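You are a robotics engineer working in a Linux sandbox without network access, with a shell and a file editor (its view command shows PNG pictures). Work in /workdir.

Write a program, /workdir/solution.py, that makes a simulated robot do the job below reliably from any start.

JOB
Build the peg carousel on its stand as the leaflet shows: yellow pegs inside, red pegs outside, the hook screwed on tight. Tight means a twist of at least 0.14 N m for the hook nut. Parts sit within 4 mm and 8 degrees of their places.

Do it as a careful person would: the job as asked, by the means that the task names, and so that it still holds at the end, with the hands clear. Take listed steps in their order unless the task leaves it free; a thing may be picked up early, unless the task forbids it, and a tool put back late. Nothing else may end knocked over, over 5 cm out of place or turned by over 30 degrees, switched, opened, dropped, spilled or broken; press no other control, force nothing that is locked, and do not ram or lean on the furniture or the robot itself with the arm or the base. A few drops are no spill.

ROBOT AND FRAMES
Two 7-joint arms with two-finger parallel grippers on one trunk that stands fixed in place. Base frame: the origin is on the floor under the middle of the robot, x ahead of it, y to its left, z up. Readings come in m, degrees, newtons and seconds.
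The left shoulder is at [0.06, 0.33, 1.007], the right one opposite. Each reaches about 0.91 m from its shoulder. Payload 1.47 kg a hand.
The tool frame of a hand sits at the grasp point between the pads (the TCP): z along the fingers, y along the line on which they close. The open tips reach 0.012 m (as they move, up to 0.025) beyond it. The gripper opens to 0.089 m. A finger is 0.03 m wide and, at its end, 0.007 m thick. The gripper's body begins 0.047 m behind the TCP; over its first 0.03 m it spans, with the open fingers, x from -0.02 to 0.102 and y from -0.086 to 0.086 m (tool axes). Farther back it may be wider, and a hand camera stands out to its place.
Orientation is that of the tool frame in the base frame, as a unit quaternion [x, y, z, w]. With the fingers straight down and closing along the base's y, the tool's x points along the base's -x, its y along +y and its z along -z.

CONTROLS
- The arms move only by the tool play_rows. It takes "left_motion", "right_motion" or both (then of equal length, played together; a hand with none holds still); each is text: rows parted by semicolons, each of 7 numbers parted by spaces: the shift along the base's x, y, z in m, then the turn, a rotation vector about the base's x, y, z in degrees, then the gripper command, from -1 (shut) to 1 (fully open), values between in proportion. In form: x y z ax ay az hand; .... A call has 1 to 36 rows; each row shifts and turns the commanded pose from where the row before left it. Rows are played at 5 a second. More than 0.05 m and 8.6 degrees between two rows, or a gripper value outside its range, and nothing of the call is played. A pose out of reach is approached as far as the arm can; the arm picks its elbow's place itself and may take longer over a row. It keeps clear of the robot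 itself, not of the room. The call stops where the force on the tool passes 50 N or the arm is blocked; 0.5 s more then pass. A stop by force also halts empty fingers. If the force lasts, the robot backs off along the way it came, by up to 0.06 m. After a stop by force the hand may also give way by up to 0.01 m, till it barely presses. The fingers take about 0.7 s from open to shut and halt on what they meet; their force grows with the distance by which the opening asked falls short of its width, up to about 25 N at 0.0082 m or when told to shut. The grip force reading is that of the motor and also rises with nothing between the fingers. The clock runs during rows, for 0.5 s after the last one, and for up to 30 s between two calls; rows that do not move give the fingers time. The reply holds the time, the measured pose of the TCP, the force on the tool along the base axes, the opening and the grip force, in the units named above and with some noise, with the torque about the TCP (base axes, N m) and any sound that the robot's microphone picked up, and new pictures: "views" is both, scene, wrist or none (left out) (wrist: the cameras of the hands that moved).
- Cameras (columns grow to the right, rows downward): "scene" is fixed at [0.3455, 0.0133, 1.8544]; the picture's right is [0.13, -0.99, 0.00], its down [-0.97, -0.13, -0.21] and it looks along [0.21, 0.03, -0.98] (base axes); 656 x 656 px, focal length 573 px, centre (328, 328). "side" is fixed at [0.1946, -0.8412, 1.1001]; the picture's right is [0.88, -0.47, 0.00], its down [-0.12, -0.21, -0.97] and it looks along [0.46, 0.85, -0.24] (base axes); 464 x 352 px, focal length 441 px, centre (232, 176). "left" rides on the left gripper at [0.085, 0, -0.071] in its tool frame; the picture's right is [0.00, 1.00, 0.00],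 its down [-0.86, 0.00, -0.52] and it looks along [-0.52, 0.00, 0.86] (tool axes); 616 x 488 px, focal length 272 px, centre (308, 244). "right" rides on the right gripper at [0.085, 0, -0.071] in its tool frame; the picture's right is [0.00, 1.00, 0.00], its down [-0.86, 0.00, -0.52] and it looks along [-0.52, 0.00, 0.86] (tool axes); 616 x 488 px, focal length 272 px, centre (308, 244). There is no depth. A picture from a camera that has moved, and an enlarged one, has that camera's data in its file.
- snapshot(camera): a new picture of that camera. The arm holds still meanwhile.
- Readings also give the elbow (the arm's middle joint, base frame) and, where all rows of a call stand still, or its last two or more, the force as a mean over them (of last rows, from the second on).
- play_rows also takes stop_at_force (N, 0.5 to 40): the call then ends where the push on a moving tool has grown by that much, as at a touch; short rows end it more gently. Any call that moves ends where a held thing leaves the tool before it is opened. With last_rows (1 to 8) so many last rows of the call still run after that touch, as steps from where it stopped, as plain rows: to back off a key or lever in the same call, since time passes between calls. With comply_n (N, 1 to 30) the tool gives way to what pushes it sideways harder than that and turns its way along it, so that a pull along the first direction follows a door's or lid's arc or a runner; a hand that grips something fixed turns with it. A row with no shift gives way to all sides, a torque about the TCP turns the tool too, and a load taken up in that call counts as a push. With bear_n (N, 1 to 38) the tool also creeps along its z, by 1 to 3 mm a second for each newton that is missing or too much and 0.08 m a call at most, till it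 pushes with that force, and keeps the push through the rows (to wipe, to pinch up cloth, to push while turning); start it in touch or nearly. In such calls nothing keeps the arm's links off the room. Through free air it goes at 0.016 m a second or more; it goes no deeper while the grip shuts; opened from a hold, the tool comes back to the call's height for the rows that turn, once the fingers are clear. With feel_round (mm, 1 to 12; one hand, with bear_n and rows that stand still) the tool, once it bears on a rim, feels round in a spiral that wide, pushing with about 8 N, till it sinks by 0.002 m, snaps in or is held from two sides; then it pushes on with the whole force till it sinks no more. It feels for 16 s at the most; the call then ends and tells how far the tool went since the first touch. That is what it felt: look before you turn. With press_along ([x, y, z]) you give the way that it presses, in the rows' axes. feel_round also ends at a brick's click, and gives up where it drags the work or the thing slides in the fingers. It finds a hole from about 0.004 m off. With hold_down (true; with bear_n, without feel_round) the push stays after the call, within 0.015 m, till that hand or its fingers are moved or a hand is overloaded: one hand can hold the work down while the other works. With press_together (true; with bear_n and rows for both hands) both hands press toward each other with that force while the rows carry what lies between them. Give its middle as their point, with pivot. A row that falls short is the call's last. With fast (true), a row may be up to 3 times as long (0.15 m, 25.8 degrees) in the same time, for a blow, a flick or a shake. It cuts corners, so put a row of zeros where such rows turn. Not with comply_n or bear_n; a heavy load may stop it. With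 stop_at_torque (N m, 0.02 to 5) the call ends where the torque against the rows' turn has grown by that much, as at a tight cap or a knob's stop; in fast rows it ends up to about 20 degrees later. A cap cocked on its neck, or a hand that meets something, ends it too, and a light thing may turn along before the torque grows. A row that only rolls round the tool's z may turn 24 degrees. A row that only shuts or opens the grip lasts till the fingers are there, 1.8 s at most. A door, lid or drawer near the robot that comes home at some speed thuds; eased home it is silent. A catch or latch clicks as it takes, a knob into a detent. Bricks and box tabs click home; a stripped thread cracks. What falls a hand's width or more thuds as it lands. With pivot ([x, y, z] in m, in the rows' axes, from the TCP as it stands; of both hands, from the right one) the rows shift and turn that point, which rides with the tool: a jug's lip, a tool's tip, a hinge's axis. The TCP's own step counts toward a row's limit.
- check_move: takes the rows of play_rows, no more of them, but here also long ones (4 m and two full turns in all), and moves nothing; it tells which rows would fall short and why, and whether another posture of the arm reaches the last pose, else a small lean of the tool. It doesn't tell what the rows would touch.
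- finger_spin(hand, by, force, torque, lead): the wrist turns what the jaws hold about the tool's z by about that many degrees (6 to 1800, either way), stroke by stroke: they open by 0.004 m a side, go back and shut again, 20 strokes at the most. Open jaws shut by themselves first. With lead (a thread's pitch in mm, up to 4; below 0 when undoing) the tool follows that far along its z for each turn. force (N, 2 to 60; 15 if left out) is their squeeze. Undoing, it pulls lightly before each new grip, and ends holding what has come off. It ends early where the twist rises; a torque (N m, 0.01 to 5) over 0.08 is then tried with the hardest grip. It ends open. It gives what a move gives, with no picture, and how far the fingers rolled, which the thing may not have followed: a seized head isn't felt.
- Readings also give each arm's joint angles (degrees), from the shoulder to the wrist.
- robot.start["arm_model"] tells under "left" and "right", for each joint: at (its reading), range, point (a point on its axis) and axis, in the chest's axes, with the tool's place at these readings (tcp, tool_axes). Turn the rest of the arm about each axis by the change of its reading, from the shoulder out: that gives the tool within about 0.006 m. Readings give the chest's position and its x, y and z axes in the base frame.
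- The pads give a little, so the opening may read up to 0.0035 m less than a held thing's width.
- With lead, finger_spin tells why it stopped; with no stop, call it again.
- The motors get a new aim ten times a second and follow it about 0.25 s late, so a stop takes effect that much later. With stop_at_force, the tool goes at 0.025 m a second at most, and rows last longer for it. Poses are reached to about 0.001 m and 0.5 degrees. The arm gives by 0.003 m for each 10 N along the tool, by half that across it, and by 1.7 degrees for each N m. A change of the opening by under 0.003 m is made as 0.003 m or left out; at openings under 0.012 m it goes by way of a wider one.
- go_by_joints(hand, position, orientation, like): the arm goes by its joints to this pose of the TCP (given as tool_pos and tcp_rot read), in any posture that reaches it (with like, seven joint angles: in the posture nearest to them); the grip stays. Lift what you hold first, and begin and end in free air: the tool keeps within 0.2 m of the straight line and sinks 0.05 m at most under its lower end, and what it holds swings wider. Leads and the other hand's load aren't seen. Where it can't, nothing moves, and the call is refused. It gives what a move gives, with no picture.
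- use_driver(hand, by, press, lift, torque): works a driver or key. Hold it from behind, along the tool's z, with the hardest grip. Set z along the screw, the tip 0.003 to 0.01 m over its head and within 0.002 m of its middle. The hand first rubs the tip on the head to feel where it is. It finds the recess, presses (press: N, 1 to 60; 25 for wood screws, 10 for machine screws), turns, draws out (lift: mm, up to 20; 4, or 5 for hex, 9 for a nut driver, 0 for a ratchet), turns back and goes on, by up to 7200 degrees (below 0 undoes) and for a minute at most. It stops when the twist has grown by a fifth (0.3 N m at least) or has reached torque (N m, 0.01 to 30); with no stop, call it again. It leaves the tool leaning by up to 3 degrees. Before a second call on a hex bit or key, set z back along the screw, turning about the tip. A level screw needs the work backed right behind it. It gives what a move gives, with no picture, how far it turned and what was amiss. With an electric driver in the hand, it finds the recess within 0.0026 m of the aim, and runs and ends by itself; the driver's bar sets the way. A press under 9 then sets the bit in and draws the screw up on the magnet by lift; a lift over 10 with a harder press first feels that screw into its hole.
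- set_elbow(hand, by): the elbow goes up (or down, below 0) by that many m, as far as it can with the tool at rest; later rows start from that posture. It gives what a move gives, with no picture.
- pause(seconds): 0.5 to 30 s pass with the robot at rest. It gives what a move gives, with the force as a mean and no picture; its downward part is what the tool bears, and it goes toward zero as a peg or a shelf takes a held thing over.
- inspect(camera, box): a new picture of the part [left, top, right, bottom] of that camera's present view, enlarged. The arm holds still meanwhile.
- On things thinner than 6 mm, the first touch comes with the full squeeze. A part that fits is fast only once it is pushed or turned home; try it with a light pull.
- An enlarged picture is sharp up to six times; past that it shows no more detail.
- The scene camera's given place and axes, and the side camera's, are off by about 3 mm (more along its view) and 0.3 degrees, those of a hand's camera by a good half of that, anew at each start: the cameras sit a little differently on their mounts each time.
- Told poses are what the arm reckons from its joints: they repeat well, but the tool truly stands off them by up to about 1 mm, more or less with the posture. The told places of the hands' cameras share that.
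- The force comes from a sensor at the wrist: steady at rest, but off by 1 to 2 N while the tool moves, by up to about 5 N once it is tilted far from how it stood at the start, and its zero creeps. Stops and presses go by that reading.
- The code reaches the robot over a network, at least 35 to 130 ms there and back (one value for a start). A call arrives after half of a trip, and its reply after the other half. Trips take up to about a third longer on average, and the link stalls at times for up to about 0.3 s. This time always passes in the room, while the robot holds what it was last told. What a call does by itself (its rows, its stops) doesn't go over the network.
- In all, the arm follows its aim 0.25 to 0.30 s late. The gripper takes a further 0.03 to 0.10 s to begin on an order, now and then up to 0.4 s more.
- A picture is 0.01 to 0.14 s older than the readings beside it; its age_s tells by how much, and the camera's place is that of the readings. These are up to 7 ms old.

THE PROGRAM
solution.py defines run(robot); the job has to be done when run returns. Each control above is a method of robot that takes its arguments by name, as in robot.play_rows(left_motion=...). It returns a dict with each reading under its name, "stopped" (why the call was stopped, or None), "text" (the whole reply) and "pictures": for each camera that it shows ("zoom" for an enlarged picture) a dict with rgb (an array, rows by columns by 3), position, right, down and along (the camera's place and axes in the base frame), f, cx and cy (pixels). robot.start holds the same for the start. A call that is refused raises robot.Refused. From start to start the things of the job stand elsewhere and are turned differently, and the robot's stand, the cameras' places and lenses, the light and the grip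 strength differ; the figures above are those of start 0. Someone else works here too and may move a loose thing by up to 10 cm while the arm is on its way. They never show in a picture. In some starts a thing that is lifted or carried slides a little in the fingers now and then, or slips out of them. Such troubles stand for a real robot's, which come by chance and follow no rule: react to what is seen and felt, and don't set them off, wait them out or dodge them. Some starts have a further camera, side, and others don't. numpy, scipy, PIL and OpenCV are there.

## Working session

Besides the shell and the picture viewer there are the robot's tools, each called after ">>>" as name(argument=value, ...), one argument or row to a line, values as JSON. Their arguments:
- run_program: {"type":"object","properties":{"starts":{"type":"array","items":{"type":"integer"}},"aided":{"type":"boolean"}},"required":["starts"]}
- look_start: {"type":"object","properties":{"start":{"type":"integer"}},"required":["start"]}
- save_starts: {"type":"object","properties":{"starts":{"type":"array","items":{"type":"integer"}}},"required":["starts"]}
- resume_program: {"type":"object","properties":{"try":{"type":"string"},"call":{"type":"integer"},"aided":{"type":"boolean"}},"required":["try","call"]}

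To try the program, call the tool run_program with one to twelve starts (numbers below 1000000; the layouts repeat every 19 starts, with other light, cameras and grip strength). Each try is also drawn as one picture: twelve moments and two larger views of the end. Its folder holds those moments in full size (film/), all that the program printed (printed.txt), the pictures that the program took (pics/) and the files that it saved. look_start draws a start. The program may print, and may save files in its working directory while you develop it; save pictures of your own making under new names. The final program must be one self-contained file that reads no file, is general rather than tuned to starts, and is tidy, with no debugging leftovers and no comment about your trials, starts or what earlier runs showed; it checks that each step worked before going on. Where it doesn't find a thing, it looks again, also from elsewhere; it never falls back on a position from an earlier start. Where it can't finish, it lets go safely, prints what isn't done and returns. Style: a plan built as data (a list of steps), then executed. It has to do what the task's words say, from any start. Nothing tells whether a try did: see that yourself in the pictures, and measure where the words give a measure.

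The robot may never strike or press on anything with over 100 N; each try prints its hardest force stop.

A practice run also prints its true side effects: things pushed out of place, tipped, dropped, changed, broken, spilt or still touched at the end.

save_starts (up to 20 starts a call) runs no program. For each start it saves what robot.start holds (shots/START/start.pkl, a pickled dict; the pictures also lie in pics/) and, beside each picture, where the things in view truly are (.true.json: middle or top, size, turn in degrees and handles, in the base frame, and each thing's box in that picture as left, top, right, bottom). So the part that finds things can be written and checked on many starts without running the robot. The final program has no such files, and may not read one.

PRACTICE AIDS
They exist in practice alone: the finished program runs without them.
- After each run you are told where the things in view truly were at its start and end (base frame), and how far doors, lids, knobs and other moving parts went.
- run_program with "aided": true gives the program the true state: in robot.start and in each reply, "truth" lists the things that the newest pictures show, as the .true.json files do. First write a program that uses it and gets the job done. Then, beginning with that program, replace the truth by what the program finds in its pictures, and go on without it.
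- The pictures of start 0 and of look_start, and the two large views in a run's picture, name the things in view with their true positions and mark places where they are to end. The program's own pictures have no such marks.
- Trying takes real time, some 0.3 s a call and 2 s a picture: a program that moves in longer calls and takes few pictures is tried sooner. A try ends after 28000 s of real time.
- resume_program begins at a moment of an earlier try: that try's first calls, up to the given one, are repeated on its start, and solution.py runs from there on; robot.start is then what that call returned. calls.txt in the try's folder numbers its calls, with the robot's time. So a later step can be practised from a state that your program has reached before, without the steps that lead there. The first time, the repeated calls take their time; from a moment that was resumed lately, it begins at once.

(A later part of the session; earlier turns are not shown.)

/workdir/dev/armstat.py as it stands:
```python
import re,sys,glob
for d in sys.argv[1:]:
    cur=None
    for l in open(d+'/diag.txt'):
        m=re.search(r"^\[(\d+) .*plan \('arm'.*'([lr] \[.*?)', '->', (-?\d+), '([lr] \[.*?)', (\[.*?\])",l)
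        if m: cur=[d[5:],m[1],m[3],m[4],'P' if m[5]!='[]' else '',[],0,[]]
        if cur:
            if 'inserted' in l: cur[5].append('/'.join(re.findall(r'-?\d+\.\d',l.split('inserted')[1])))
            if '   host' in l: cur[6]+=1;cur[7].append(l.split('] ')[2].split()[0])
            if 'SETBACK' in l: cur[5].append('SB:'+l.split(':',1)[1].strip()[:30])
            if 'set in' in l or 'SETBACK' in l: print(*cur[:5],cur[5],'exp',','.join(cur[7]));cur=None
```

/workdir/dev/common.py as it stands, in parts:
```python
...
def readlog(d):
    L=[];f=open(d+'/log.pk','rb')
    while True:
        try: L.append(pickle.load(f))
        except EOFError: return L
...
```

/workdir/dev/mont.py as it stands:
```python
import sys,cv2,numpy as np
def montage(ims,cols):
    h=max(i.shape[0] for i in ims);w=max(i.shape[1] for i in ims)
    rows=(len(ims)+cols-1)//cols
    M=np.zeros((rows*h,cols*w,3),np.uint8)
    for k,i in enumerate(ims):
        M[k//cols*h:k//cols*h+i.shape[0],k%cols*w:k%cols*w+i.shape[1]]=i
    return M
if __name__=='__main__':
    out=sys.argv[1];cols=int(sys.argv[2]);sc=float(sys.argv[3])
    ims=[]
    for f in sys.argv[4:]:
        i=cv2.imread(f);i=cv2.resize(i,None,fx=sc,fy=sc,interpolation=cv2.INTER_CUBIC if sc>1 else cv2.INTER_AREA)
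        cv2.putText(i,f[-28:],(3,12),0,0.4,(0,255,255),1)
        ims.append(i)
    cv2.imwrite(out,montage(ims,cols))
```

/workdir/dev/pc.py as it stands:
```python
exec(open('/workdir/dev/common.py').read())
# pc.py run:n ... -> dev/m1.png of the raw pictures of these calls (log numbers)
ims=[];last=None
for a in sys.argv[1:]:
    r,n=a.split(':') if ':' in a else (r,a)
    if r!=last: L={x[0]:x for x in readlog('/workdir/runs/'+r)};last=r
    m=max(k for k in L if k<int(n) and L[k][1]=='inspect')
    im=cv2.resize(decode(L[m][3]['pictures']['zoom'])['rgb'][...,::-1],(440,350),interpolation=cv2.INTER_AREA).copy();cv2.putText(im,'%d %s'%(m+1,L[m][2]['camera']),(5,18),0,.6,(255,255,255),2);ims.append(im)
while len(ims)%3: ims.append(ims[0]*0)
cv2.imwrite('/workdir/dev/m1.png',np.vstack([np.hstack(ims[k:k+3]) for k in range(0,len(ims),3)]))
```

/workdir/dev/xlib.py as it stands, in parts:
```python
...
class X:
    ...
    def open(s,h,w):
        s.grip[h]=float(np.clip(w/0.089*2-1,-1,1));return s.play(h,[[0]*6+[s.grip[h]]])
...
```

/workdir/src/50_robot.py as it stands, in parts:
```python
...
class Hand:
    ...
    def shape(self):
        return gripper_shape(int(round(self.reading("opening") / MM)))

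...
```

>>> run_program(
  starts=[7,17,1,16],
  aided=true,
)

```text
start 7: the program ran to its end; ended at 1721 s after 864 calls; force stops 0; side effects: none; picture: runs/037_start7/film.png
truly, at the start (base frame, m): carousel arm middle [0.625, 0.49, 0.768], turned 0.0 degrees; hanging peg middle [0.653, -0.311, 0.779], turned -26.0 degrees; hanging peg middle [0.451, -0.284, 0.779], turned 139.0 degrees; carousel arm middle [0.5, 0.455, 0.756], turned -95.0 degrees; hanging peg middle [0.654, -0.05, 0.779], turned 14.0 degrees; hanging peg middle [0.674, -0.188, 0.756], turned 4.0 degrees; carousel arm middle [0.741, 0.334, 0.756], turned -65.0 degrees; hanging peg middle [0.747, -0.23, 0.756], turned -81.0 degrees; hanging peg middle [0.674, 0.008, 0.779], turned -9.0 degrees; carousel arm middle [0.62, 0.411, 0.758], turned 91.0 degrees; hanging peg middle [0.728, -0.167, 0.779], turned -157.0 degrees; hanging peg middle [0.546, -0.167, 0.769], turned 119.0 degrees; carousel arm middle [0.625, 0.314, 0.768], turned 0.0 degrees; hanging peg middle [0.713, 0.066, 0.779], turned 104.0 degrees; hanging peg middle [0.68, -0.231, 0.757], turned -132.0 degrees; carousel arm middle [0.537, 0.206, 0.756], turned 109.0 degrees
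truly, at the end (base frame, m): carousel arm middle [0.564, 0.055, 0.814], turned -152.0 degrees; hanging peg middle [0.563, 0.054, 0.811], turned 25.0 degrees; hanging peg middle [0.525, 0.154, 0.811], turned -31.0 degrees; carousel arm middle [0.567, 0.129, 0.814], turned 149.0 degrees; hanging peg middle [0.627, 0.013, 0.811], turned -92.0 degrees; hanging peg middle [0.734, 0.025, 0.811], turned 149.0 degrees; carousel arm middle [0.696, 0.124, 0.814], turned 28.0 degrees; hanging peg middle [0.565, 0.13, 0.811], turned -31.0 degrees; hanging peg middle [0.738, 0.147, 0.811], turned 30.0 degrees; carousel arm middle [0.693, 0.05, 0.814], turned -32.0 degrees; hanging peg middle [0.695, 0.049, 0.811], turned 142.0 degrees; hanging peg middle [0.625, -0.033, 0.811], turned -97.0 degrees; carousel arm middle [0.633, 0.164, 0.814], turned 88.0 degrees; hanging peg middle [0.697, 0.125, 0.811], turned -155.0 degrees; hanging peg middle [0.634, 0.212, 0.811], turned 89.0 degrees; carousel arm middle [0.627, 0.015, 0.814], turned -93.0 degrees
Setback: the right arm has no free way.
Setback: the arm slipped out of the fingers.
Setback: the yellow peg slipped out of the fingers.
Setback: the fingers have no room at the red peg.
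The carousel is built.
real 2897 s, cpu 222 s, calls 865

start 17: the program ran to its end; ended at 1418 s after 728 calls; force stops 0; side effects: none; picture: runs/037_start17/film.png
truly, at the start (base frame, m): carousel arm middle [0.515, 0.3, 0.756], turned 119.0 degrees; hanging peg middle [0.523, -0.397, 0.779], turned 148.0 degrees; hanging peg middle [0.456, -0.276, 0.779], turned 173.0 degrees; carousel arm middle [0.68, 0.471, 0.751], turned -60.0 degrees; hanging peg middle [0.462, 0.091, 0.779], turned 148.0 degrees; hanging peg middle [0.561, -0.264, 0.779], turned 141.0 degrees; carousel arm middle [0.541, 0.403, 0.779], turned -26.0 degrees; hanging peg middle [0.459, -0.239, 0.779], turned -85.0 degrees; hanging peg middle [0.679, -0.122, 0.779], turned 33.0 degrees; carousel arm middle [0.675, 0.338, 0.771], turned 45.0 degrees; hanging peg middle [0.598, -0.357, 0.779], turned -137.0 degrees; hanging peg middle [0.686, -0.362, 0.779], turned 139.0 degrees; carousel arm middle [0.625, 0.264, 0.768], turned 0.0 degrees; hanging peg middle [0.453, -0.013, 0.779], turned 91.0 degrees; hanging peg middle [0.735, -0.197, 0.779], turned 56.0 degrees; carousel arm middle [0.637, 0.181, 0.756], turned 179.0 degrees
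truly, at the end (base frame, m): carousel arm middle [0.625, -0.034, 0.814], turned -94.0 degrees; hanging peg middle [0.635, 0.116, 0.811], turned 90.0 degrees; hanging peg middle [0.73, -0.031, 0.811], turned 150.0 degrees; carousel arm middle [0.698, 0.072, 0.814], turned 25.0 degrees; hanging peg middle [0.562, 0.006, 0.811], turned 26.0 degrees; hanging peg middle [0.521, -0.014, 0.81], turned -154.0 degrees; carousel arm middle [0.691, -0.003, 0.814], turned -35.0 degrees; hanging peg middle [0.692, -0.004, 0.811], turned -33.0 degrees; hanging peg middle [0.621, -0.082, 0.811], turned 87.0 degrees; carousel arm middle [0.563, 0.007, 0.814], turned -154.0 degrees; hanging peg middle [0.566, 0.082, 0.811], turned -28.0 degrees; hanging peg middle [0.527, 0.106, 0.811], turned -28.0 degrees; carousel arm middle [0.635, 0.114, 0.814], turned 86.0 degrees; hanging peg middle [0.625, -0.036, 0.811], turned 87.0 degrees; hanging peg middle [0.741, 0.092, 0.81], turned 29.0 degrees; carousel arm middle [0.568, 0.081, 0.814], turned 147.0 degrees
Setback: no hook is within reach.
Setback: the yellow peg is not where it was.
The carousel is built.
real 2442 s, cpu 161 s, calls 729

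start 1: the program ran to its end; ended at 1654 s after 907 calls; force stops 0; side effects: none; picture: runs/037_start1/film.png
truly, at the start (base frame, m): carousel arm middle [0.675, 0.44, 0.768], turned 0.0 degrees; hanging peg middle [0.583, -0.371, 0.779], turned -134.0 degrees; hanging peg middle [0.782, -0.229, 0.779], turned 164.0 degrees; carousel arm middle [0.671, 0.376, 0.771], turned -179.0 degrees; hanging peg middle [0.61, -0.052, 0.779], turned 27.0 degrees; hanging peg middle [0.552, -0.273, 0.779], turned -123.0 degrees; carousel arm middle [0.781, 0.34, 0.756], turned 91.0 degrees; hanging peg middle [0.752, -0.36, 0.779], turned -136.0 degrees; hanging peg middle [0.706, -0.101, 0.779], turned -55.0 degrees; carousel arm middle [0.557, 0.321, 0.756], turned -68.0 degrees; hanging peg middle [0.681, -0.367, 0.779], turned -100.0 degrees; hanging peg middle [0.759, -0.317, 0.779], turned -49.0 degrees; carousel arm middle [0.694, 0.3, 0.771], turned -163.0 degrees; hanging peg middle [0.779, 0.032, 0.779], turned 127.0 degrees; hanging peg middle [0.722, -0.296, 0.779], turned 179.0 degrees; carousel arm middle [0.627, 0.145, 0.756], turned -90.0 degrees
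truly, at the end (base frame, m): carousel arm middle [0.684, 0.114, 0.814], turned 87.0 degrees; hanging peg middle [0.675, -0.036, 0.811], turned 89.0 degrees; hanging peg middle [0.782, -0.027, 0.81], turned 144.0 degrees; carousel arm middle [0.613, 0.006, 0.814], turned -153.0 degrees; hanging peg middle [0.684, 0.116, 0.811], turned -95.0 degrees; hanging peg middle [0.788, 0.096, 0.811], turned -154.0 degrees; carousel arm middle [0.742, -0.001, 0.814], turned -33.0 degrees; hanging peg middle [0.747, 0.075, 0.811], turned 28.0 degrees; hanging peg middle [0.673, -0.083, 0.811], turned 87.0 degrees; carousel arm middle [0.746, 0.074, 0.814], turned 28.0 degrees; hanging peg middle [0.612, 0.006, 0.811], turned -153.0 degrees; hanging peg middle [0.578, 0.107, 0.811], turned -33.0 degrees; carousel arm middle [0.675, -0.034, 0.814], turned -93.0 degrees; hanging peg middle [0.744, -0.002, 0.811], turned -37.0 degrees; hanging peg middle [0.687, 0.162, 0.81], turned -97.0 degrees; carousel arm middle [0.618, 0.081, 0.814], turned 147.0 degrees
Setback: no hook is within reach.
Setback: the yellow peg cannot be made out in the fingers.
The carousel is built.
real 2694 s, cpu 232 s, calls 908

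start 16: the program ran to its end; ended at 1382 s after 696 calls; force stops 0; side effects: none; picture: runs/037_start16/film.png
truly, at the start (base frame, m): carousel arm middle [0.637, 0.365, 0.769], turned 155.0 degrees; hanging peg middle [0.659, -0.379, 0.779], turned 106.0 degrees; hanging peg middle [0.654, -0.433, 0.779], turned -105.0 degrees; carousel arm middle [0.468, 0.199, 0.756], turned 77.0 degrees; hanging peg middle [0.595, -0.156, 0.779], turned -3.0 degrees; hanging peg middle [0.387, -0.353, 0.77], turned -19.0 degrees; carousel arm middle [0.507, 0.35, 0.769], turned 34.0 degrees; hanging peg middle [0.44, -0.324, 0.779], turned -75.0 degrees; hanging peg middle [0.51, -0.106, 0.779], turned -174.0 degrees; carousel arm middle [0.745, 0.254, 0.754], turned 130.0 degrees; hanging peg middle [0.679, -0.23, 0.779], turned -148.0 degrees; hanging peg middle [0.602, -0.448, 0.779], turned 157.0 degrees; carousel arm middle [0.575, 0.214, 0.768], turned 0.0 degrees; hanging peg middle [0.674, -0.152, 0.779], turned 68.0 degrees; hanging peg middle [0.605, -0.415, 0.779], turned -173.0 degrees; carousel arm middle [0.542, 0.076, 0.756], turned -22.0 degrees
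truly, at the end (base frame, m): carousel arm middle [0.646, 0.024, 0.815], turned 27.0 degrees; hanging peg middle [0.575, -0.086, 0.811], turned -95.0 degrees; hanging peg middle [0.585, 0.113, 0.811], turned 84.0 degrees; carousel arm middle [0.517, 0.031, 0.815], turned 147.0 degrees; hanging peg middle [0.648, 0.025, 0.811], turned -152.0 degrees; hanging peg middle [0.682, -0.076, 0.811], turned -30.0 degrees; carousel arm middle [0.575, -0.084, 0.815], turned -94.0 degrees; hanging peg middle [0.516, 0.032, 0.811], turned 147.0 degrees; hanging peg middle [0.47, -0.064, 0.811], turned -149.0 degrees; carousel arm middle [0.513, -0.043, 0.815], turned -154.0 degrees; hanging peg middle [0.644, -0.051, 0.811], turned 147.0 degrees; hanging peg middle [0.572, -0.132, 0.811], turned 86.0 degrees; carousel arm middle [0.583, 0.065, 0.815], turned 88.0 degrees; hanging peg middle [0.583, 0.067, 0.811], turned 88.0 degrees; hanging peg middle [0.477, 0.057, 0.811], turned -33.0 degrees; carousel arm middle [0.642, -0.05, 0.815], turned -33.0 degrees
Setback: the fingers were stopped short of the arm.
The carousel is built.
real 2445 s, cpu 164 s, calls 697
```

```bash
cd /workdir; for s in 7 17 1 16; do d=runs/037_start$s; echo "== $s"; grep "TRUE (" $d/diag.txt | tail -1 | cut -c1-200; grep "twist" $d/diag.txt | tail -1; grep "SETBACK\|free\|put away" $d/diag.txt | cut -c1-110; grep " press " $d/diag.txt | wc -l; done; python dev/armstat.py runs/037_* | cut -c1-150; cat dev/d2.sh
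```

```text
== 7
[860 1709]    TRUE ('tilt 0.0 z -1.0 n6', 'gap', [0.5, 0.5, 0.5, 0.5, 0.5, 0.5, 0.5, 0.5, 0.5, 0.5])
[397 816]    twist 0.38
[171 329] SETBACK in go : the right arm has no free way
[172 335] put away
[173 341] SETBACK in go : the arm slipped out of the fingers
[258 482] free
[520 1048] SETBACK in go : the yellow peg slipped out of the fingers
[753 1485] SETBACK in pick : the fingers have no room at the red peg
12
== 17
[723 1398]    TRUE ('tilt 0.0 z -1.0 n6', 'gap', [0.5, 0.5, 0.5, -0.5, 0.5, 0.5, 0.5, 0.5, 0.5, -0.5])
[334 676]    twist 0.32
[219 411] free
[219 411] SETBACK in free : no hook is within reach
[483 968] SETBACK in recognise : the yellow peg is not where it was
12
== 1
[902 1635]    TRUE ('tilt 0.0 z -1.0 n6', 'gap', [0.5, -0.5, 0.5, 0.5, 0.5, 0.5, 0.5, 0.5, 0.5, -0.5])
[440 815]    twist 0.35000000000000003
[297 504] free
[297 504] SETBACK in free : no hook is within reach
[550 1014] SETBACK in measure_load : the yellow peg cannot be made out in the fingers
[550 1014] put away
12
== 16
[691 1363]    TRUE ('tilt 0.0 z 0.0 n6', 'gap', [-0.5, -0.5, -0.5, -0.5, -0.5, -0.5, -0.5, -0.5, -0.5, -0.5])
[332 676]    twist 0.31
[182 348] SETBACK in close_in : the fingers were stopped short of the arm
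12
037_start1 185 30 l [12, 0, 6] ax1 f1 p0 op12 lean0 c1.1  ['0.6/-1.1/0.7'] exp 171,172
037_start1 202 -90 l [12, 0, 6] ax1 f1 p0 op12 lean0 c1.0  ['0.5/0.2/0.4'] exp 143,150
037_start1 218 149 l [12, 0, 6] ax1 f1 p0 op12 lean0 c0.9  ['0.8/0.8/0.5'] exp 129,131
037_start1 235 -151 l [12, 0, 6] ax1 f1 p0 op13 lean0 c2.5  ['1.2/0.0/0.4'] exp 101,98
037_start1 251 90 l [54, 0, 6] ax1 f1 p345 op14 lean15 c5.8  ['0.7/0.1/0.3'] exp 111,101
037_start1 271 -29 l [12, 0, 6] ax1 f1 p345 op11 lean15 c4.1  ['0.8/19.0/0.4', '0.6/0.6/0.4'] exp 68,63,61
037_start16 87 30 l [12, 0, 6] ax1 f1 p0 op12 lean0 c0.7  ['0.4/-0.7/0.4'] exp 181,178
037_start16 106 150 l [12, 0, 6] ax1 f1 p0 op12 lean0 c0.7  ['0.7/0.2/0.5'] exp 151,152
037_start16 122 -90 l [12, 0, 6] ax1 f1 p0 op12 lean0 c0.7  ['1.0/-0.6/0.4'] exp 121,122
037_start16 140 -30 l [12, 0, 6] ax1 f1 p0 op12 lean0 c3.4  ['0.3/0.3/0.6'] exp 99,104
037_start16 157 90 r [12, 0, 6] ax1 f1 p345 op11 lean15 c2.5  ['0.7/0.9/0.3'] exp 78,78
037_start16 176 -150 r [25, 0, 6] ax1 f1 p0 op12 lean0 c1.8 P ['SB:the fingers were stopped short'] exp 
037_start16 220 -150 r [25, 0, 6] ax1 f1 p0 op12 lean0 c1.8 P ['0.7/1.0/0.3'] exp 60,60
037_start17 90 30 l [12, 0, 6] ax1 f1 p0 op12 lean0 c0.7  ['1.1/-0.5/0.6'] exp 173,166
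037_start17 108 149 l [12, 0, 6] ax1 f1 p0 op12 lean0 c0.7  ['0.2/0.6/0.2'] exp 152,151
037_start17 126 -91 l [12, 0, 6] ax1 f1 p0 op12 lean0 c0.9  ['1.1/-0.6/0.6'] exp 124,124
037_start17 143 89 l [12, 0, 6] ax1 f1 p0 op13 lean0 c2.5  ['0.3/1.2/0.5'] exp 122,117
037_start17 160 -151 r [25, 0, 6] ax1 f1 p0 op12 lean0 c1.8 P ['0.3/0.6/0.8'] exp 74,73
037_start17 189 -31 r [12, 0, 6] ax1 f1 p345 op11 lean15 c2.5 P ['0.2/0.7/0.5'] exp 53,49
037_start7 99 30 l [12, 0, 6] ax1 f1 p0 op12 lean0 c0.7  ['0.8/15.3/0.7', '3.2/2.4/1.2'] exp 172,169,173
037_start7 122 150 l [12, 0, 6] ax1 f1 p0 op12 lean0 c0.7  ['0.4/-0.6/0.9'] exp 143,146
037_start7 138 -90 l [12, 0, 6] ax1 f1 p15 op12 lean15 c2.1  ['1.5/-0.8/0.6'] exp 138,128
037_start7 154 90 l [54, 0, 6] ax1 f1 p0 op14 lean0 c5.7  ['0.2/15.5/0.5', 'SB:the right arm has no free way'] exp 122
037_start7 211 -149 l [12, 0, 6] ax1 f1 p0 op12 lean0 c1.9 P ['0.4/-0.3/0.6'] exp 104,98
037_start7 242 91 l [54, 0, 6] ax1 f1 p345 op14 lean15 c5.8  ['1.0/-0.3/0.6'] exp 94,80
037_start7 271 -28 r [12, 0, 6] ax1 f1 p345 op11 lean15 c2.8 P ['1.0/0.6/0.2'] exp 54,46
#!/bin/bash
# d2.sh run from to  (call numbers): full log between
awk -v a=$2 -v b=$3 '{n=substr($1,2)+0} n>=a&&n<=b' /workdir/runs/$1/diag.txt | grep -v '\] CK \| far ' | sed 's/np.float64//g; s/np.int64//g; s/array//g; s/stopped in row/row/; s/the force on the tool changed by as much as was asked.*/force/; s/  */ /g; s/^\[\([0-9]*\) [0-9]*\]/\1/' | cut -c1-${4:-170}
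```

View /workdir/runs/037_start7/film.png

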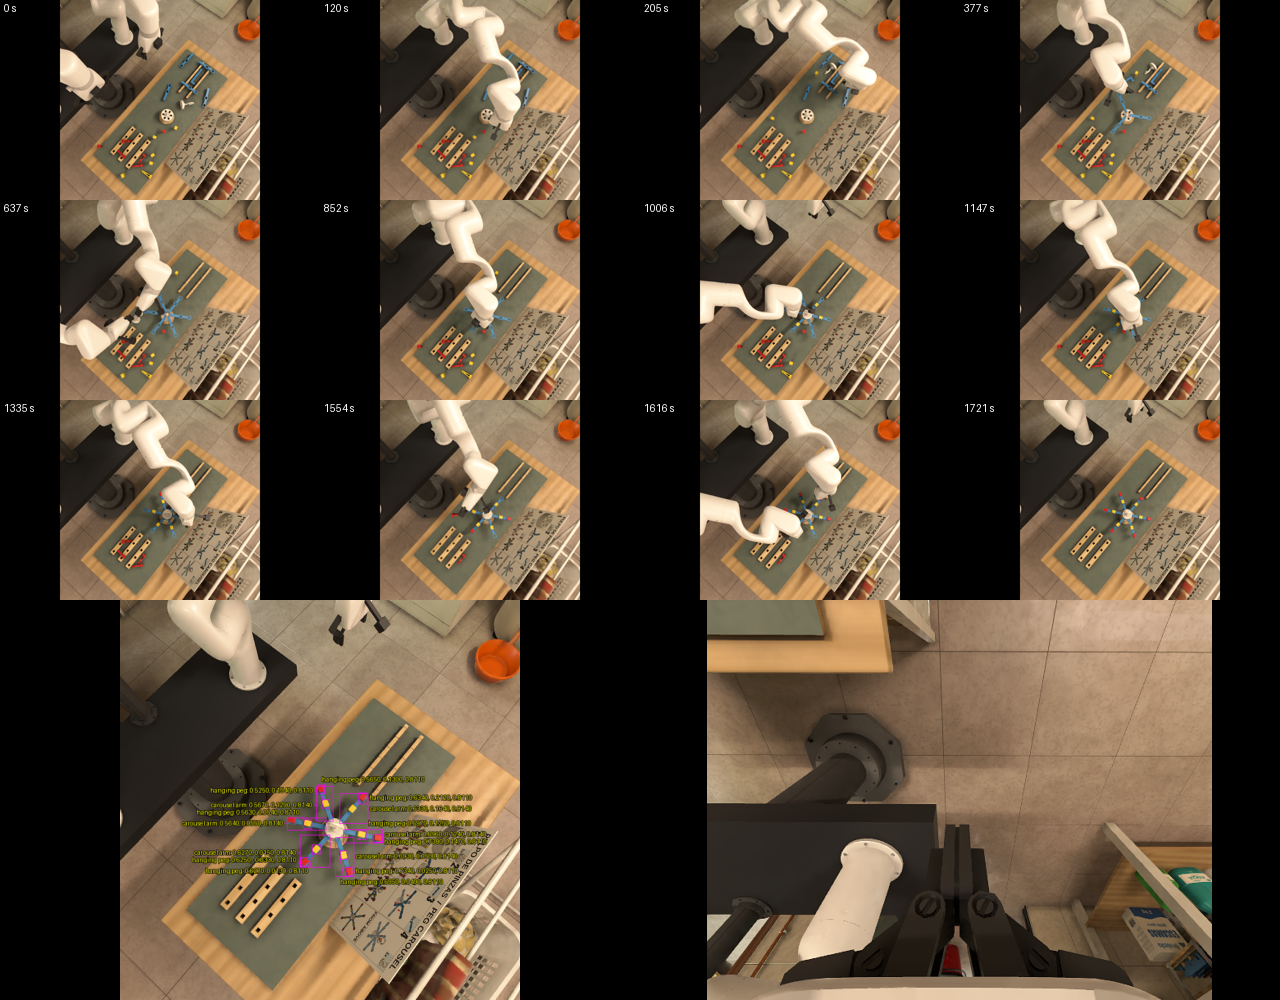

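```bash
cd /workdir && for s in 7 17 1 16; do grep -A3 " press " runs/037_start$s/diag.txt | grep check | sed 's/.*peg \[\(.*\)\] \([0-9]*\) beside \(.*\) proud \(.*\) askew.*/\4/' | tr '\n' ' '; echo; done; echo; dev/d2.sh 037_start7 99 176 150 | grep -v "refit\|seized" | head -60
```

```text
1.2 0.7 0.7 0.5 0.4 0.9 0.9 0.3 -0.1 -0.4 0.2 0.0 
1.8 0.9 0.4 0.5 0.1 0.8 0.3 0.6 -0.3 -0.4 0.2 0.1 
2.3 0.6 0.5 0.4 0.6 1.3 -0.4 -0.6 0.0 -0.3 0.0 -0.2 
1.0 0.7 -0.3 1.1 0.6 0.8 0.0 0.4 1.0 -0.3 0.3 0.1 

99 plan ('arm', ([0.72 , 0.38 , 0.769]), ([-65., 11., 0.]), 'l [12, 0, 6] ax1 f1 p0 op14 lean11 c0.2', '->', 30, 'l [12, 0, 6] ax1 f1 p0 op12 lean0 c0
108 in hand 0.72 [-0. -0.8 2.4 0.3 -1.1 0.3]
108 host [0.95] 172 [ 0. -0.4 -0. 0. 0. 0.1]
109 lined up 0.95 [ 0. -0.4 -0.1 0. 0. 0.1] left [ 0.4 -0.6 27.6 -0.1 -0.3 0.1]
111 lowered, left 14.8 [ 1.7 1.2 -0.5] [ 0.05 -0.06 0. ]
112 in hand 0.80 [-0.3 -0.1 -0.6 -0.2 0.3 -0.3]
112 inserted: beside 0.8 proud 15.3 askew 0.7
114 in hand 0.80 [-0.2 0.1 -0.7 0.1 0.1 0.1]
114 host [0.95] 169 [-0.1 -0.4 0.2 0. 0.1 -0.1]
115 lined up 0.95 [-0.1 -0.4 0.2 0. 0.1 -0.1] left [ 0.1 0.5 26.5 0.3 0.2 0.2]
117 lowered, left 4.5 [ 3.2 1.1 -0.6] [ 0. -0.1 0. ]
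118 in hand 0.69 [-1.8 -0.4 2.1 -0.1 -0.5 -0.2]
118 inserted: beside 3.2 proud 2.4 askew 1.2
121 host [0.97] 173 [-0.1 -0.5 0.1 -0. 0. 0.4]
121 check arm [0.91, 0.69, 0.36, 0.2] 264 beside 0.8 proud 0.3 askew 1.8
122 TRUE None
122 plan ('arm', ([0.504, 0.506, 0.769]), ([-95., 11., 0.]), 'l [12, 0, 6] ax1 f1 p0 op14 lean11 c0.4', '->', 150, 'l [12, 0, 6] ax1 f1 p0 op12 lean0 
130 in hand 0.74 [ 1.1 0.3 0.1 0.2 -0.2 -0.5]
130 host [0.97] 143 [-0.6 -0.3 0.6 -0. -0. -0. ]
131 lined up 0.97 [ 0. 0.6 0.6 -0. 0. -0. ] left [-0.3 0.2 26.6 -0.1 -0.1 -0.3]
133 lowered, left 0.2 [-0.9 0.6 2.6] [-0.06 0.02 0.01]
134 in hand 0.62 [ 0.3 -0. 0.8 0.2 -0.8 0.1]
134 inserted: beside 0.4 proud -0.6 askew 0.9
137 host [0.97] 146 [-0.3 -0.2 0.2 -0. -0. -0.8]
137 check arm [0.92, 0.93, 0.54, 0.29] 263 beside 0.3 proud 0.9 askew 2.1
138 TRUE None
138 plan ('arm', ([0.554, 0.158, 0.769]), ([109., 10., -1.]), 'l [12, 0, 6] ax1 f1 p15 op13 lean26 c1.8', '->', -90, 'l [12, 0, 6] ax1 f1 p15 op12 lea
146 in hand 0.53 [-2.1 0.4 -0.9 0.1 0.1 0.1]
146 host [0.94] 138 [-0.1 -0.6 0.3 0. -0. -0.1]
147 lined up 0.94 [ 0.6 0.2 0.3 -0. 0. -0.1] left [ 0.3 0.1 26.4 0. -0.2 -0.1]
149 lowered, left 0.4 [-1. -0.4 5.1] [-0.02 0.11 0.04]
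150 in hand 0.60 [-1.2 -0.1 1. -0. -0.8 -0.1]
150 inserted: beside 1.5 proud -0.8 askew 0.6
153 host [0.89] 128 [ 0.1 -0.9 0.3 0. 0. 0.8]
153 check arm [0.91, 0.91, 0.51, 0.44] 264 beside 0.5 proud 0.1 askew 2.2
154 TRUE ('tilt 0.5 z -1.3 n3', 'gap', [])
154 plan ('arm', ([0.574, 0.49 , 0.771]), ([ 0., -0., 0.]), 'l [54, 0, 6] ax1 f1 p0 op13 lean0 c1.4', '->', 90, 'l [54, 0, 6] ax1 f1 p0 op14 lean0 c5.
164 in hand 0.79 [ 1.1 -0.4 -0.2 -0.7 -0.6 -0.1]
164 host [0.91] 122 [ 0.1 -0.7 0.7 -0. 0. 0.3]
166 lined up 0.91 [-0.6 -0.4 0.7 0. 0. 0.3] left [ 0. -0.1 27.3 -0.4 -0.2 -0.1]
168 lowered, left 15.9 [-0.3 0.5 0.1] [0. 0. 0.01]
169 in hand 0.76 [ 0.4 0.4 0.3 -0.3 0. 0.2]
169 inserted: beside 0.2 proud 15.5 askew 0.5
171 SETBACK in go : the right arm has no free way
172 put away
173 stop: row 26 (left hand): the held thing left the tool; the commanded pose is now the measured one
173 sound: ['heard: thud']
173 SETBACK in go : the arm slipped out of the fingers
174 level
174 bench [0.6306 0.0901 0.8179] [30.1 0. 0. ] [-0.0204 -0.0004 -0.069 ]
```

```bash
cd /workdir && dev/d2.sh 037_start17 217 262 200; echo; dev/d2.sh 037_start17 480 520 170 | head -14; echo; dev/d2.sh 037_start1 296 330 200;  grep "survey \|park " runs/037_start1/diag.txt runs/037_start17/diag.txt | cut -c6-200
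```

```text
218 host [0.87] 49 [ 1.1 0.5 0.2 0. -0. 0. ]
218 check arm [0.95, 0.63, 0.36, 0.26] 234 beside 0.6 proud 0.8 askew 2.1
219 TRUE ('tilt 0.3 z -1.2 n6', 'gap', [])
219 plan None 1.5s
219 plan None 1.5s
219 free
219 SETBACK in free : no hook is within reach
220 level
222 star [0.59, 0.58, 0.6, 0.54, 0.58, 0.56, 0.57, 0.58, 0.56] 852 [-1.2 -0.3 -0.5 0. -0.2 0.5]
222 bench [0.6299 0.0406 0.8179] [30. 0. 0.] [-0.0204 0.0001 -0.069 ]
229 look around [0.49 0.2 0.749]
244 survey arm[] yellow peg[84, 92, 95, 95, 96, 98] red peg[93, 94, 96, 96, 98, 98] hook[101]
244 plan ('hook', ([0.45 , 0.207, 0.774]), ([ -93., -67., -102.]), 'r [21, 0, 6] ax2 f1 p165 op12 lean9 c0.4', '->', 0, 'l [0, 0, 57] ax1 f1 p0 op14 lean0 c0.0', [(3.1)]) 3.7s
248 refit hook 1.09 164 [-0.4 -1.3 0.3 -0.4 -0.2 0.2]
251 seized 12.1 [-1.2 -2. 4.6] 27.8
252 pass
255 in hand 0.90 [-0.6 -0.2 -0.4 -0.1 0.4 0.8]
257 refit hook 1.01 97 [ 0.7 0.2 0.2 0.7 0. -0.2]
260 seized 8.2 [-0.4 0. 0.3] 27.4

480 TRUE ('tilt 0.0 z 0.0 n6', 'gap', [-0.5, -0.5, -0.5, -0.5])
480 plan ('yellow peg', ([ 0.452, -0.015, 0.781]), ([-88., 1., 175.]), 'r [0, 0, -36] ax1 f1 p180 op14 lean5 c0.4', '->', -94, 'l [0, 0, 6] ax1 f-1 p345 op13 lean15 c0.3'
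483 refit yellow peg 0.26 99 [-0.5 -0.2 -0.1 -1.5 -0. -0.1]
483 SETBACK in recognise : the yellow peg is not where it was
485 level
487 star [0.76, 0.75, 0.75, 0.74, 0.74, 0.75, 0.76, 0.75, 0.76] 668 [-1.3 -0. 0.8 0.3 0.5 0.1]
487 bench [0.6299 0.0406 0.8179] [30. 0. 0.] [-0.0204 0.0001 -0.069 ]
494 look around [ 0.48 -0.015 0.749]
509 survey arm[] yellow peg[95] red peg[93, 93, 94, 96, 98, 98] hook[]
509 tighten
509 level
512 star [0.73, 0.73, 0.73, 0.73, 0.74, 0.74, 0.73, 0.74, 0.73] 668 [-1.1 -0.2 0.8 0.2 0.5 0. ]
512 plan ('yellow peg', ([ 0.453, -0.012, 0.798]), ([-89., 0., -0.]), 'r [0, 0, 6] ax1 f1 p345 op14 lean15 c0.3', '->', -94, 'r [0, 0, 6] ax1 f1 p345 op13 lean15 c0.3', [
515 refit yellow peg 0.94 120 [-0.1 0.4 0.3 0.3 0.2 0.3]

296 host [0.77] 61 [-1.9 -0.6 -1.3 0. 0. 0.5]
296 check arm [0.91, 0.62, 0.4, 0.32] 230 beside 0.5 proud 1.0 askew 2.7
297 TRUE ('tilt 0.3 z -1.2 n6', 'gap', [])
297 plan None 1.5s
297 plan None 1.5s
297 free
297 SETBACK in free : no hook is within reach
299 level
301 star [0.6, 0.6, 0.6, 0.56, 0.59, 0.59, 0.58, 0.54, 0.51] 836 [-2.2 0.3 -1.5 -0.3 0.1 -1.5]
301 bench [0.6794 0.0389 0.8191] [30. 0. 0.] [-0.0199 -0.0009 -0.069 ]
310 look around [0.539 0.438 0.75 ]
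325 look around [ 0.722 -0.293 0.75 ]
037_start1/diag.txt:[157 237] survey arm[81, 82, 86, 92, 94, 94] yellow peg[59, 59, 72, 83, 92, 94] red peg[63, 64, 65, 75, 77, 82] hook[102]
037_start1/diag.txt:[157 237] park yellow peg [0.778 0.031 0.799]
037_start1/diag.txt:[172 291] park hook [0.518 0.013 0.778]
037_start1/diag.txt:[341 556] survey arm[] yellow peg[71, 72, 83, 83, 92, 94] red peg[63, 73, 74, 75, 77, 82] hook[105]
037_start1/diag.txt:[633 1126] survey arm[] yellow peg[62, 83, 92] red peg[60, 65, 65, 75, 77, 82] hook[]
037_start17/diag.txt:[75 121] survey arm[81, 82, 83, 86, 88, 97] yellow peg[84, 92, 95, 95, 96, 98] red peg[93, 94, 96, 96, 98, 98] hook[80]
037_start17/diag.txt:[75 121] park hook [0.497 0.103 0.778]
037_start17/diag.txt:[244 448] survey arm[] yellow peg[84, 92, 95, 95, 96, 98] red peg[93, 94, 96, 96, 98, 98] hook[101]
037_start17/diag.txt:[509 1002] survey arm[] yellow peg[95] red peg[93, 93, 94, 96, 98, 98] hook[]
```

```bash
cd /workdir && sed -i "s/grep -v '\\\\] CK \\\\| far '/grep -v '\\\\] CK \\\\|\\\\]  *far '/" dev/d2.sh; dev/d2.sh 037_start1 541 575 200 | head -24; echo; dev/d2.sh 037_start16 176 183 220; dev/d2.sh 037_start16 220 228 220 | head -4; echo; dev/d2.sh 037_start7 748 753 220;dev/d2.sh 037_start7 760 790 200 | grep plan; dev/d2.sh 037_start7 511 521 200; grep -c "TRUE False" runs/037_*/diag.txt; ls runs/037_start1/fits | grep "^05[45]"
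```

```text
543 refit yellow peg 0.91 52 [-1.5 0.5 0.2 0. 0.3 0.4]
544 refit red peg 0.91 50 [ 0.9 1.6 -0.2 -0.1 0.1 -0.4]
547 seized 16.0 [-0.1 -0.5 -0.7] 27.8
550 SETBACK in measure_load : the yellow peg cannot be made out in the fingers
550 put away
552 in hand 0.59 [-0.6 -0. -0.6 0. 0. -0. ]
554 lowered, left -0.9 [-0.5 -0.2 1.6] [ 0. -0.03 0.01]
557 refit yellow peg 0.92 56 [-0.1 -0.3 0.2 -0.1 -0. 0.3]
559 level
561 star [0.74, 0.74, 0.72, 0.73, 0.72, 0.73, 0.74, 0.72, 0.71] 738 [-1.9 -0.2 -1. -0.1 0.4 -0.5]
561 bench [0.6794 0.0389 0.8191] [30. 0. 0.] [-0.0199 -0.0009 -0.069 ]
570 look around [ 0.552 -0.273 0.75 ]

176 TRUE ('tilt 0.0 z -1.0 n5', 'gap', [])
176 plan ('arm', ([0.78 , 0.217, 0.745]), ([130., -8., 89.]), 'l [100, 0, 6] ax2 f1 p255 op13 lean7 c0.7', '->', -150, 'r [25, 0, 6] ax1 f1 p0 op12 lean0 c1.8', [(3.2)]) 2.3s
179 refit arm 0.96 187 [ 0.5 0.3 -0.5 0.3 0. -0.1]
181 stop: row 7 (left hand): force
182 SETBACK in close_in : the fingers were stopped short of the arm
183 level
183 bench [ 0.58 -0.0092 0.8176] [29.9 0. 0. ] [-0.0204 -0.0005 -0.069 ]
220 survey arm[66] yellow peg[84, 85, 86, 91, 96, 97] red peg[65, 91, 93, 95, 96, 97] hook[108]
220 plan ('arm', ([0.82 , 0.37 , 0.746]), ([-150., -6., 86.]), 'l [77, 0, 6] ax2 f-1 p105 op14 lean10 c0.5', '->', -150, 'r [25, 0, 6] ax1 f1 p0 op12 lean0 c1.8', [(3.3)]) 2.2s
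223 refit arm 0.89 185 [ 1.2 0.3 -0.2 0.2 -0.1 0.7]
226 seized 11.9 [-1.1 0.2 0.9] 28.3

748 host [0.85] 145 [ 0.3 0.4 -0.2 0.4 0. -0.3]
748 check red peg [0.88, 0.89, 0.46, 0.27] 88 beside 0.1 proud -0.4 askew 4.1
749 TRUE ('tilt 0.5 z -0.5 n6', 'gap', [0.7, 0.6, 0.3, 0.3, -1.1, -0.3, -0.5, -0.7])
749 plan ('red peg', ([ 0.692, -0.216, 0.758]), ([-130., -84., -1.]), 'r [0, 0, 6] ax1 f1 p90 op6 lean6 c4.7', '->', 87, 'r [0, 0, 6] ax1 f-1 p30 op14 lean30 c1.6', [(3.0), (4.4)]) 1.7s
752 refit red peg 0.96 128 [ 0.3 -0.1 -0.5 0.1 0.2 -0.1]
753 refit red peg 0.96 119 [ 0.6 0.3 -1.9 -0.7 -0.1 0.9]
753 SETBACK in pick : the fingers have no room at the red peg
766 plan ('red peg', ([ 0.692, -0.216, 0.759]), ([-131., -83., -0.]), 'r [0, 0, 6] ax1 f1 p75 op9 lean8 c5.0', '->', 88, 'r [0, 0, 6] ax1 f-1 p30 op14 lean30 c1.6', [(3.4), (3.1)]) 3.6s
511 host [0.9] 189 [ 0.3 -0.9 0.2 -0.7 0.2 -0.1]
511 check yellow peg [0.88, 0.88, 0.45, 0.43] 89 beside 0.3 proud 0.5 askew 3.2
512 TRUE ('tilt 0.0 z -0.0 n6', 'gap', [-0.5, -0.5, -0.5])
512 plan ('yellow peg', ([ 0.728, -0.167, 0.798]), ([-158., 0., 0.]), 'r [0, 0, 6] ax0 f1 p15 op14 lean15 c1.0', '->', -35, 'r [0, 0, 6] ax0 f1 p15 op14 lean15 c2.0', []) 1.1s
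515 refit yellow peg 0.94 92 [ 0.2 -0.1 0.4 -0.1 -0.3 0.3]
518 seized 20.0 [ 0.3 0.3 -0.5] 28.1
520 stop: row 9 (right hand): the held thing left the tool; the commanded pose is now the measured one
520 sound: ['heard: thud']
520 SETBACK in go : the yellow peg slipped out of the fingers
521 level
runs/037_start1/diag.txt:0
runs/037_start16/diag.txt:0
runs/037_start17/diag.txt:0
runs/037_start7/diag.txt:0
0542_refit_69.jpg
0543_refit_70.jpg
0551_hand_71.jpg
0556_refit_72.jpg
```

```bash
cd /workdir && python - <<'E'
exec(open('dev/common.py').read())
L=readlog('runs/037_start16')
for n,name,k,rep,t in L[178:184]:
    print(n,name,rep.get('left_tool_pos'),rep.get('left_contact_force'),rep.get('left_torque'),rep.get('left_opening'),str(rep.get('stopped'))[:200])
print(L[181][3]['text'][:600])
E
cat dev/pk.py | head -20; python dev/pk.py 037_start16:179 037_start16:223 ; python dev/pc.py 037_start1:550 >/dev/null; ls dev/m1.png
```

```text
178 inspect None None None None None
179 play_rows [0.7179, 0.2996, 0.8168] [-0.4, 0.1, 0.3] [-0.01, -0.04, 0.01] 0.0241 None
180 play_rows [0.7193, 0.2998, 0.7948] [0.2, -0.3, 2.9] [-0.01, 0.0, -0.01] 0.0241 stopped in row 7 (left hand): the force on the tool changed by as much as was asked; the commanded pose now lies on the row's line, as far along as the tool got
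181 play_rows [0.7164, 0.2992, 0.8557] [-0.2, 0.3, 0.7] [-0.04, 0.0, 0.0] 0.0241 None
182 play_rows [0.3297, 0.5112, 1.0068] [-0.1, 0.5, 0.7] [-0.08, -0.01, 0.0] 0.0241 None
183 inspect None None None None None
t: 348.4
left_tool_pos: [0.7164, 0.2992, 0.8557]
left_tcp_rot: [0.423, 0.904, -0.025, 0.064]
left_contact_force: [-0.2, 0.3, 0.7]
left_torque: [-0.04, 0.0, 0.0]
left_opening: 0.0241
left_grasp_force: 0.1
left_joint angles: [-8.1, 39.2, 12.4, 82.4, -2.7, 53.5, 132.5]
left_elbow: [0.284, 0.351, 1.2021]
right_tool_pos: [0.3304, -0.5106, 1.0071]
right_tcp_rot: [1.0, -0.001, -0.002, -0.003]
right_contact_force: [-0.5, 0.2, -0.2]
right_torque: [-0.02, -0.06, -0.01]
right_opening: 0.0229
right_grasp_force: 0.0
right_joint angles: [-4.2, -32.8, -24.2, 137.4, -13.1, 73.8, -21.0]
right_elbow: [-0.0601, 
import sys,glob,cv2,numpy as np
# pk.py run:call ...  -> dev/m1.png of the fit shots at these call numbers
ims=[]
for a in sys.argv[1:]:
    r,n=a.split(':') if ':' in a else (r,a)
    fs=sorted(glob.glob('/workdir/runs/%s/fits/%04d_*'%(r,int(n)-1)))
    if fs: ims.append(cv2.resize(cv2.imread(fs[0]),(440,350),interpolation=cv2.INTER_AREA))
    else: print('none',a)
while len(ims)%3: ims.append(ims[0]*0)
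cv2.imwrite('/workdir/dev/m1.png',np.vstack([np.hstack(ims[k:k+3]) for k in range(0,len(ims),3)]))
dev/m1.png
```

```bash
cd /workdir && cat dev/pc.py | head; python dev/pk.py 037_start16:179 223 037_start1:552; cp dev/m1.png dev/m2.png; python dev/pc.py 037_start1:549 551 037_start16:178; python - <<'E'
import cv2,numpy as np
a,b=cv2.imread('/workdir/dev/m2.png'),cv2.imread('/workdir/dev/m1.png');b=cv2.resize(b,(a.shape[1],b.shape[0]*a.shape[1]//b.shape[1]));cv2.imwrite('/workdir/dev/m1.png',np.vstack([a,b]))
E
ls runs/037_start16/film
```

```text
exec(open('/workdir/dev/common.py').read())
# pc.py run:n ... -> dev/m1.png of the raw pictures of these calls (log numbers)
ims=[];last=None
for a in sys.argv[1:]:
    r,n=a.split(':') if ':' in a else (r,a)
    if r!=last: L={x[0]:x for x in readlog('/workdir/runs/'+r)};last=r
    m=max(k for k in L if k<int(n) and L[k][1]=='inspect')
    im=cv2.resize(decode(L[m][3]['pictures']['zoom'])['rgb'][...,::-1],(440,350),interpolation=cv2.INTER_AREA).copy();cv2.putText(im,'%d %s'%(m+1,L[m][2]['camera']),(5,18),0,.6,(255,255,255),2);ims.append(im)
while len(ims)%3: ims.append(ims[0]*0)
cv2.imwrite('/workdir/dev/m1.png',np.vstack([np.hstack(ims[k:k+3]) for k in range(0,len(ims),3)]))
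00_0s.png
01_52s.png
02_171s.png
03_252s.png
04_353s.png
05_551s.png
06_800s.png
07_914s.png
08_1019s.png
09_1137s.png
10_1281s.png
11_1382s.png
```

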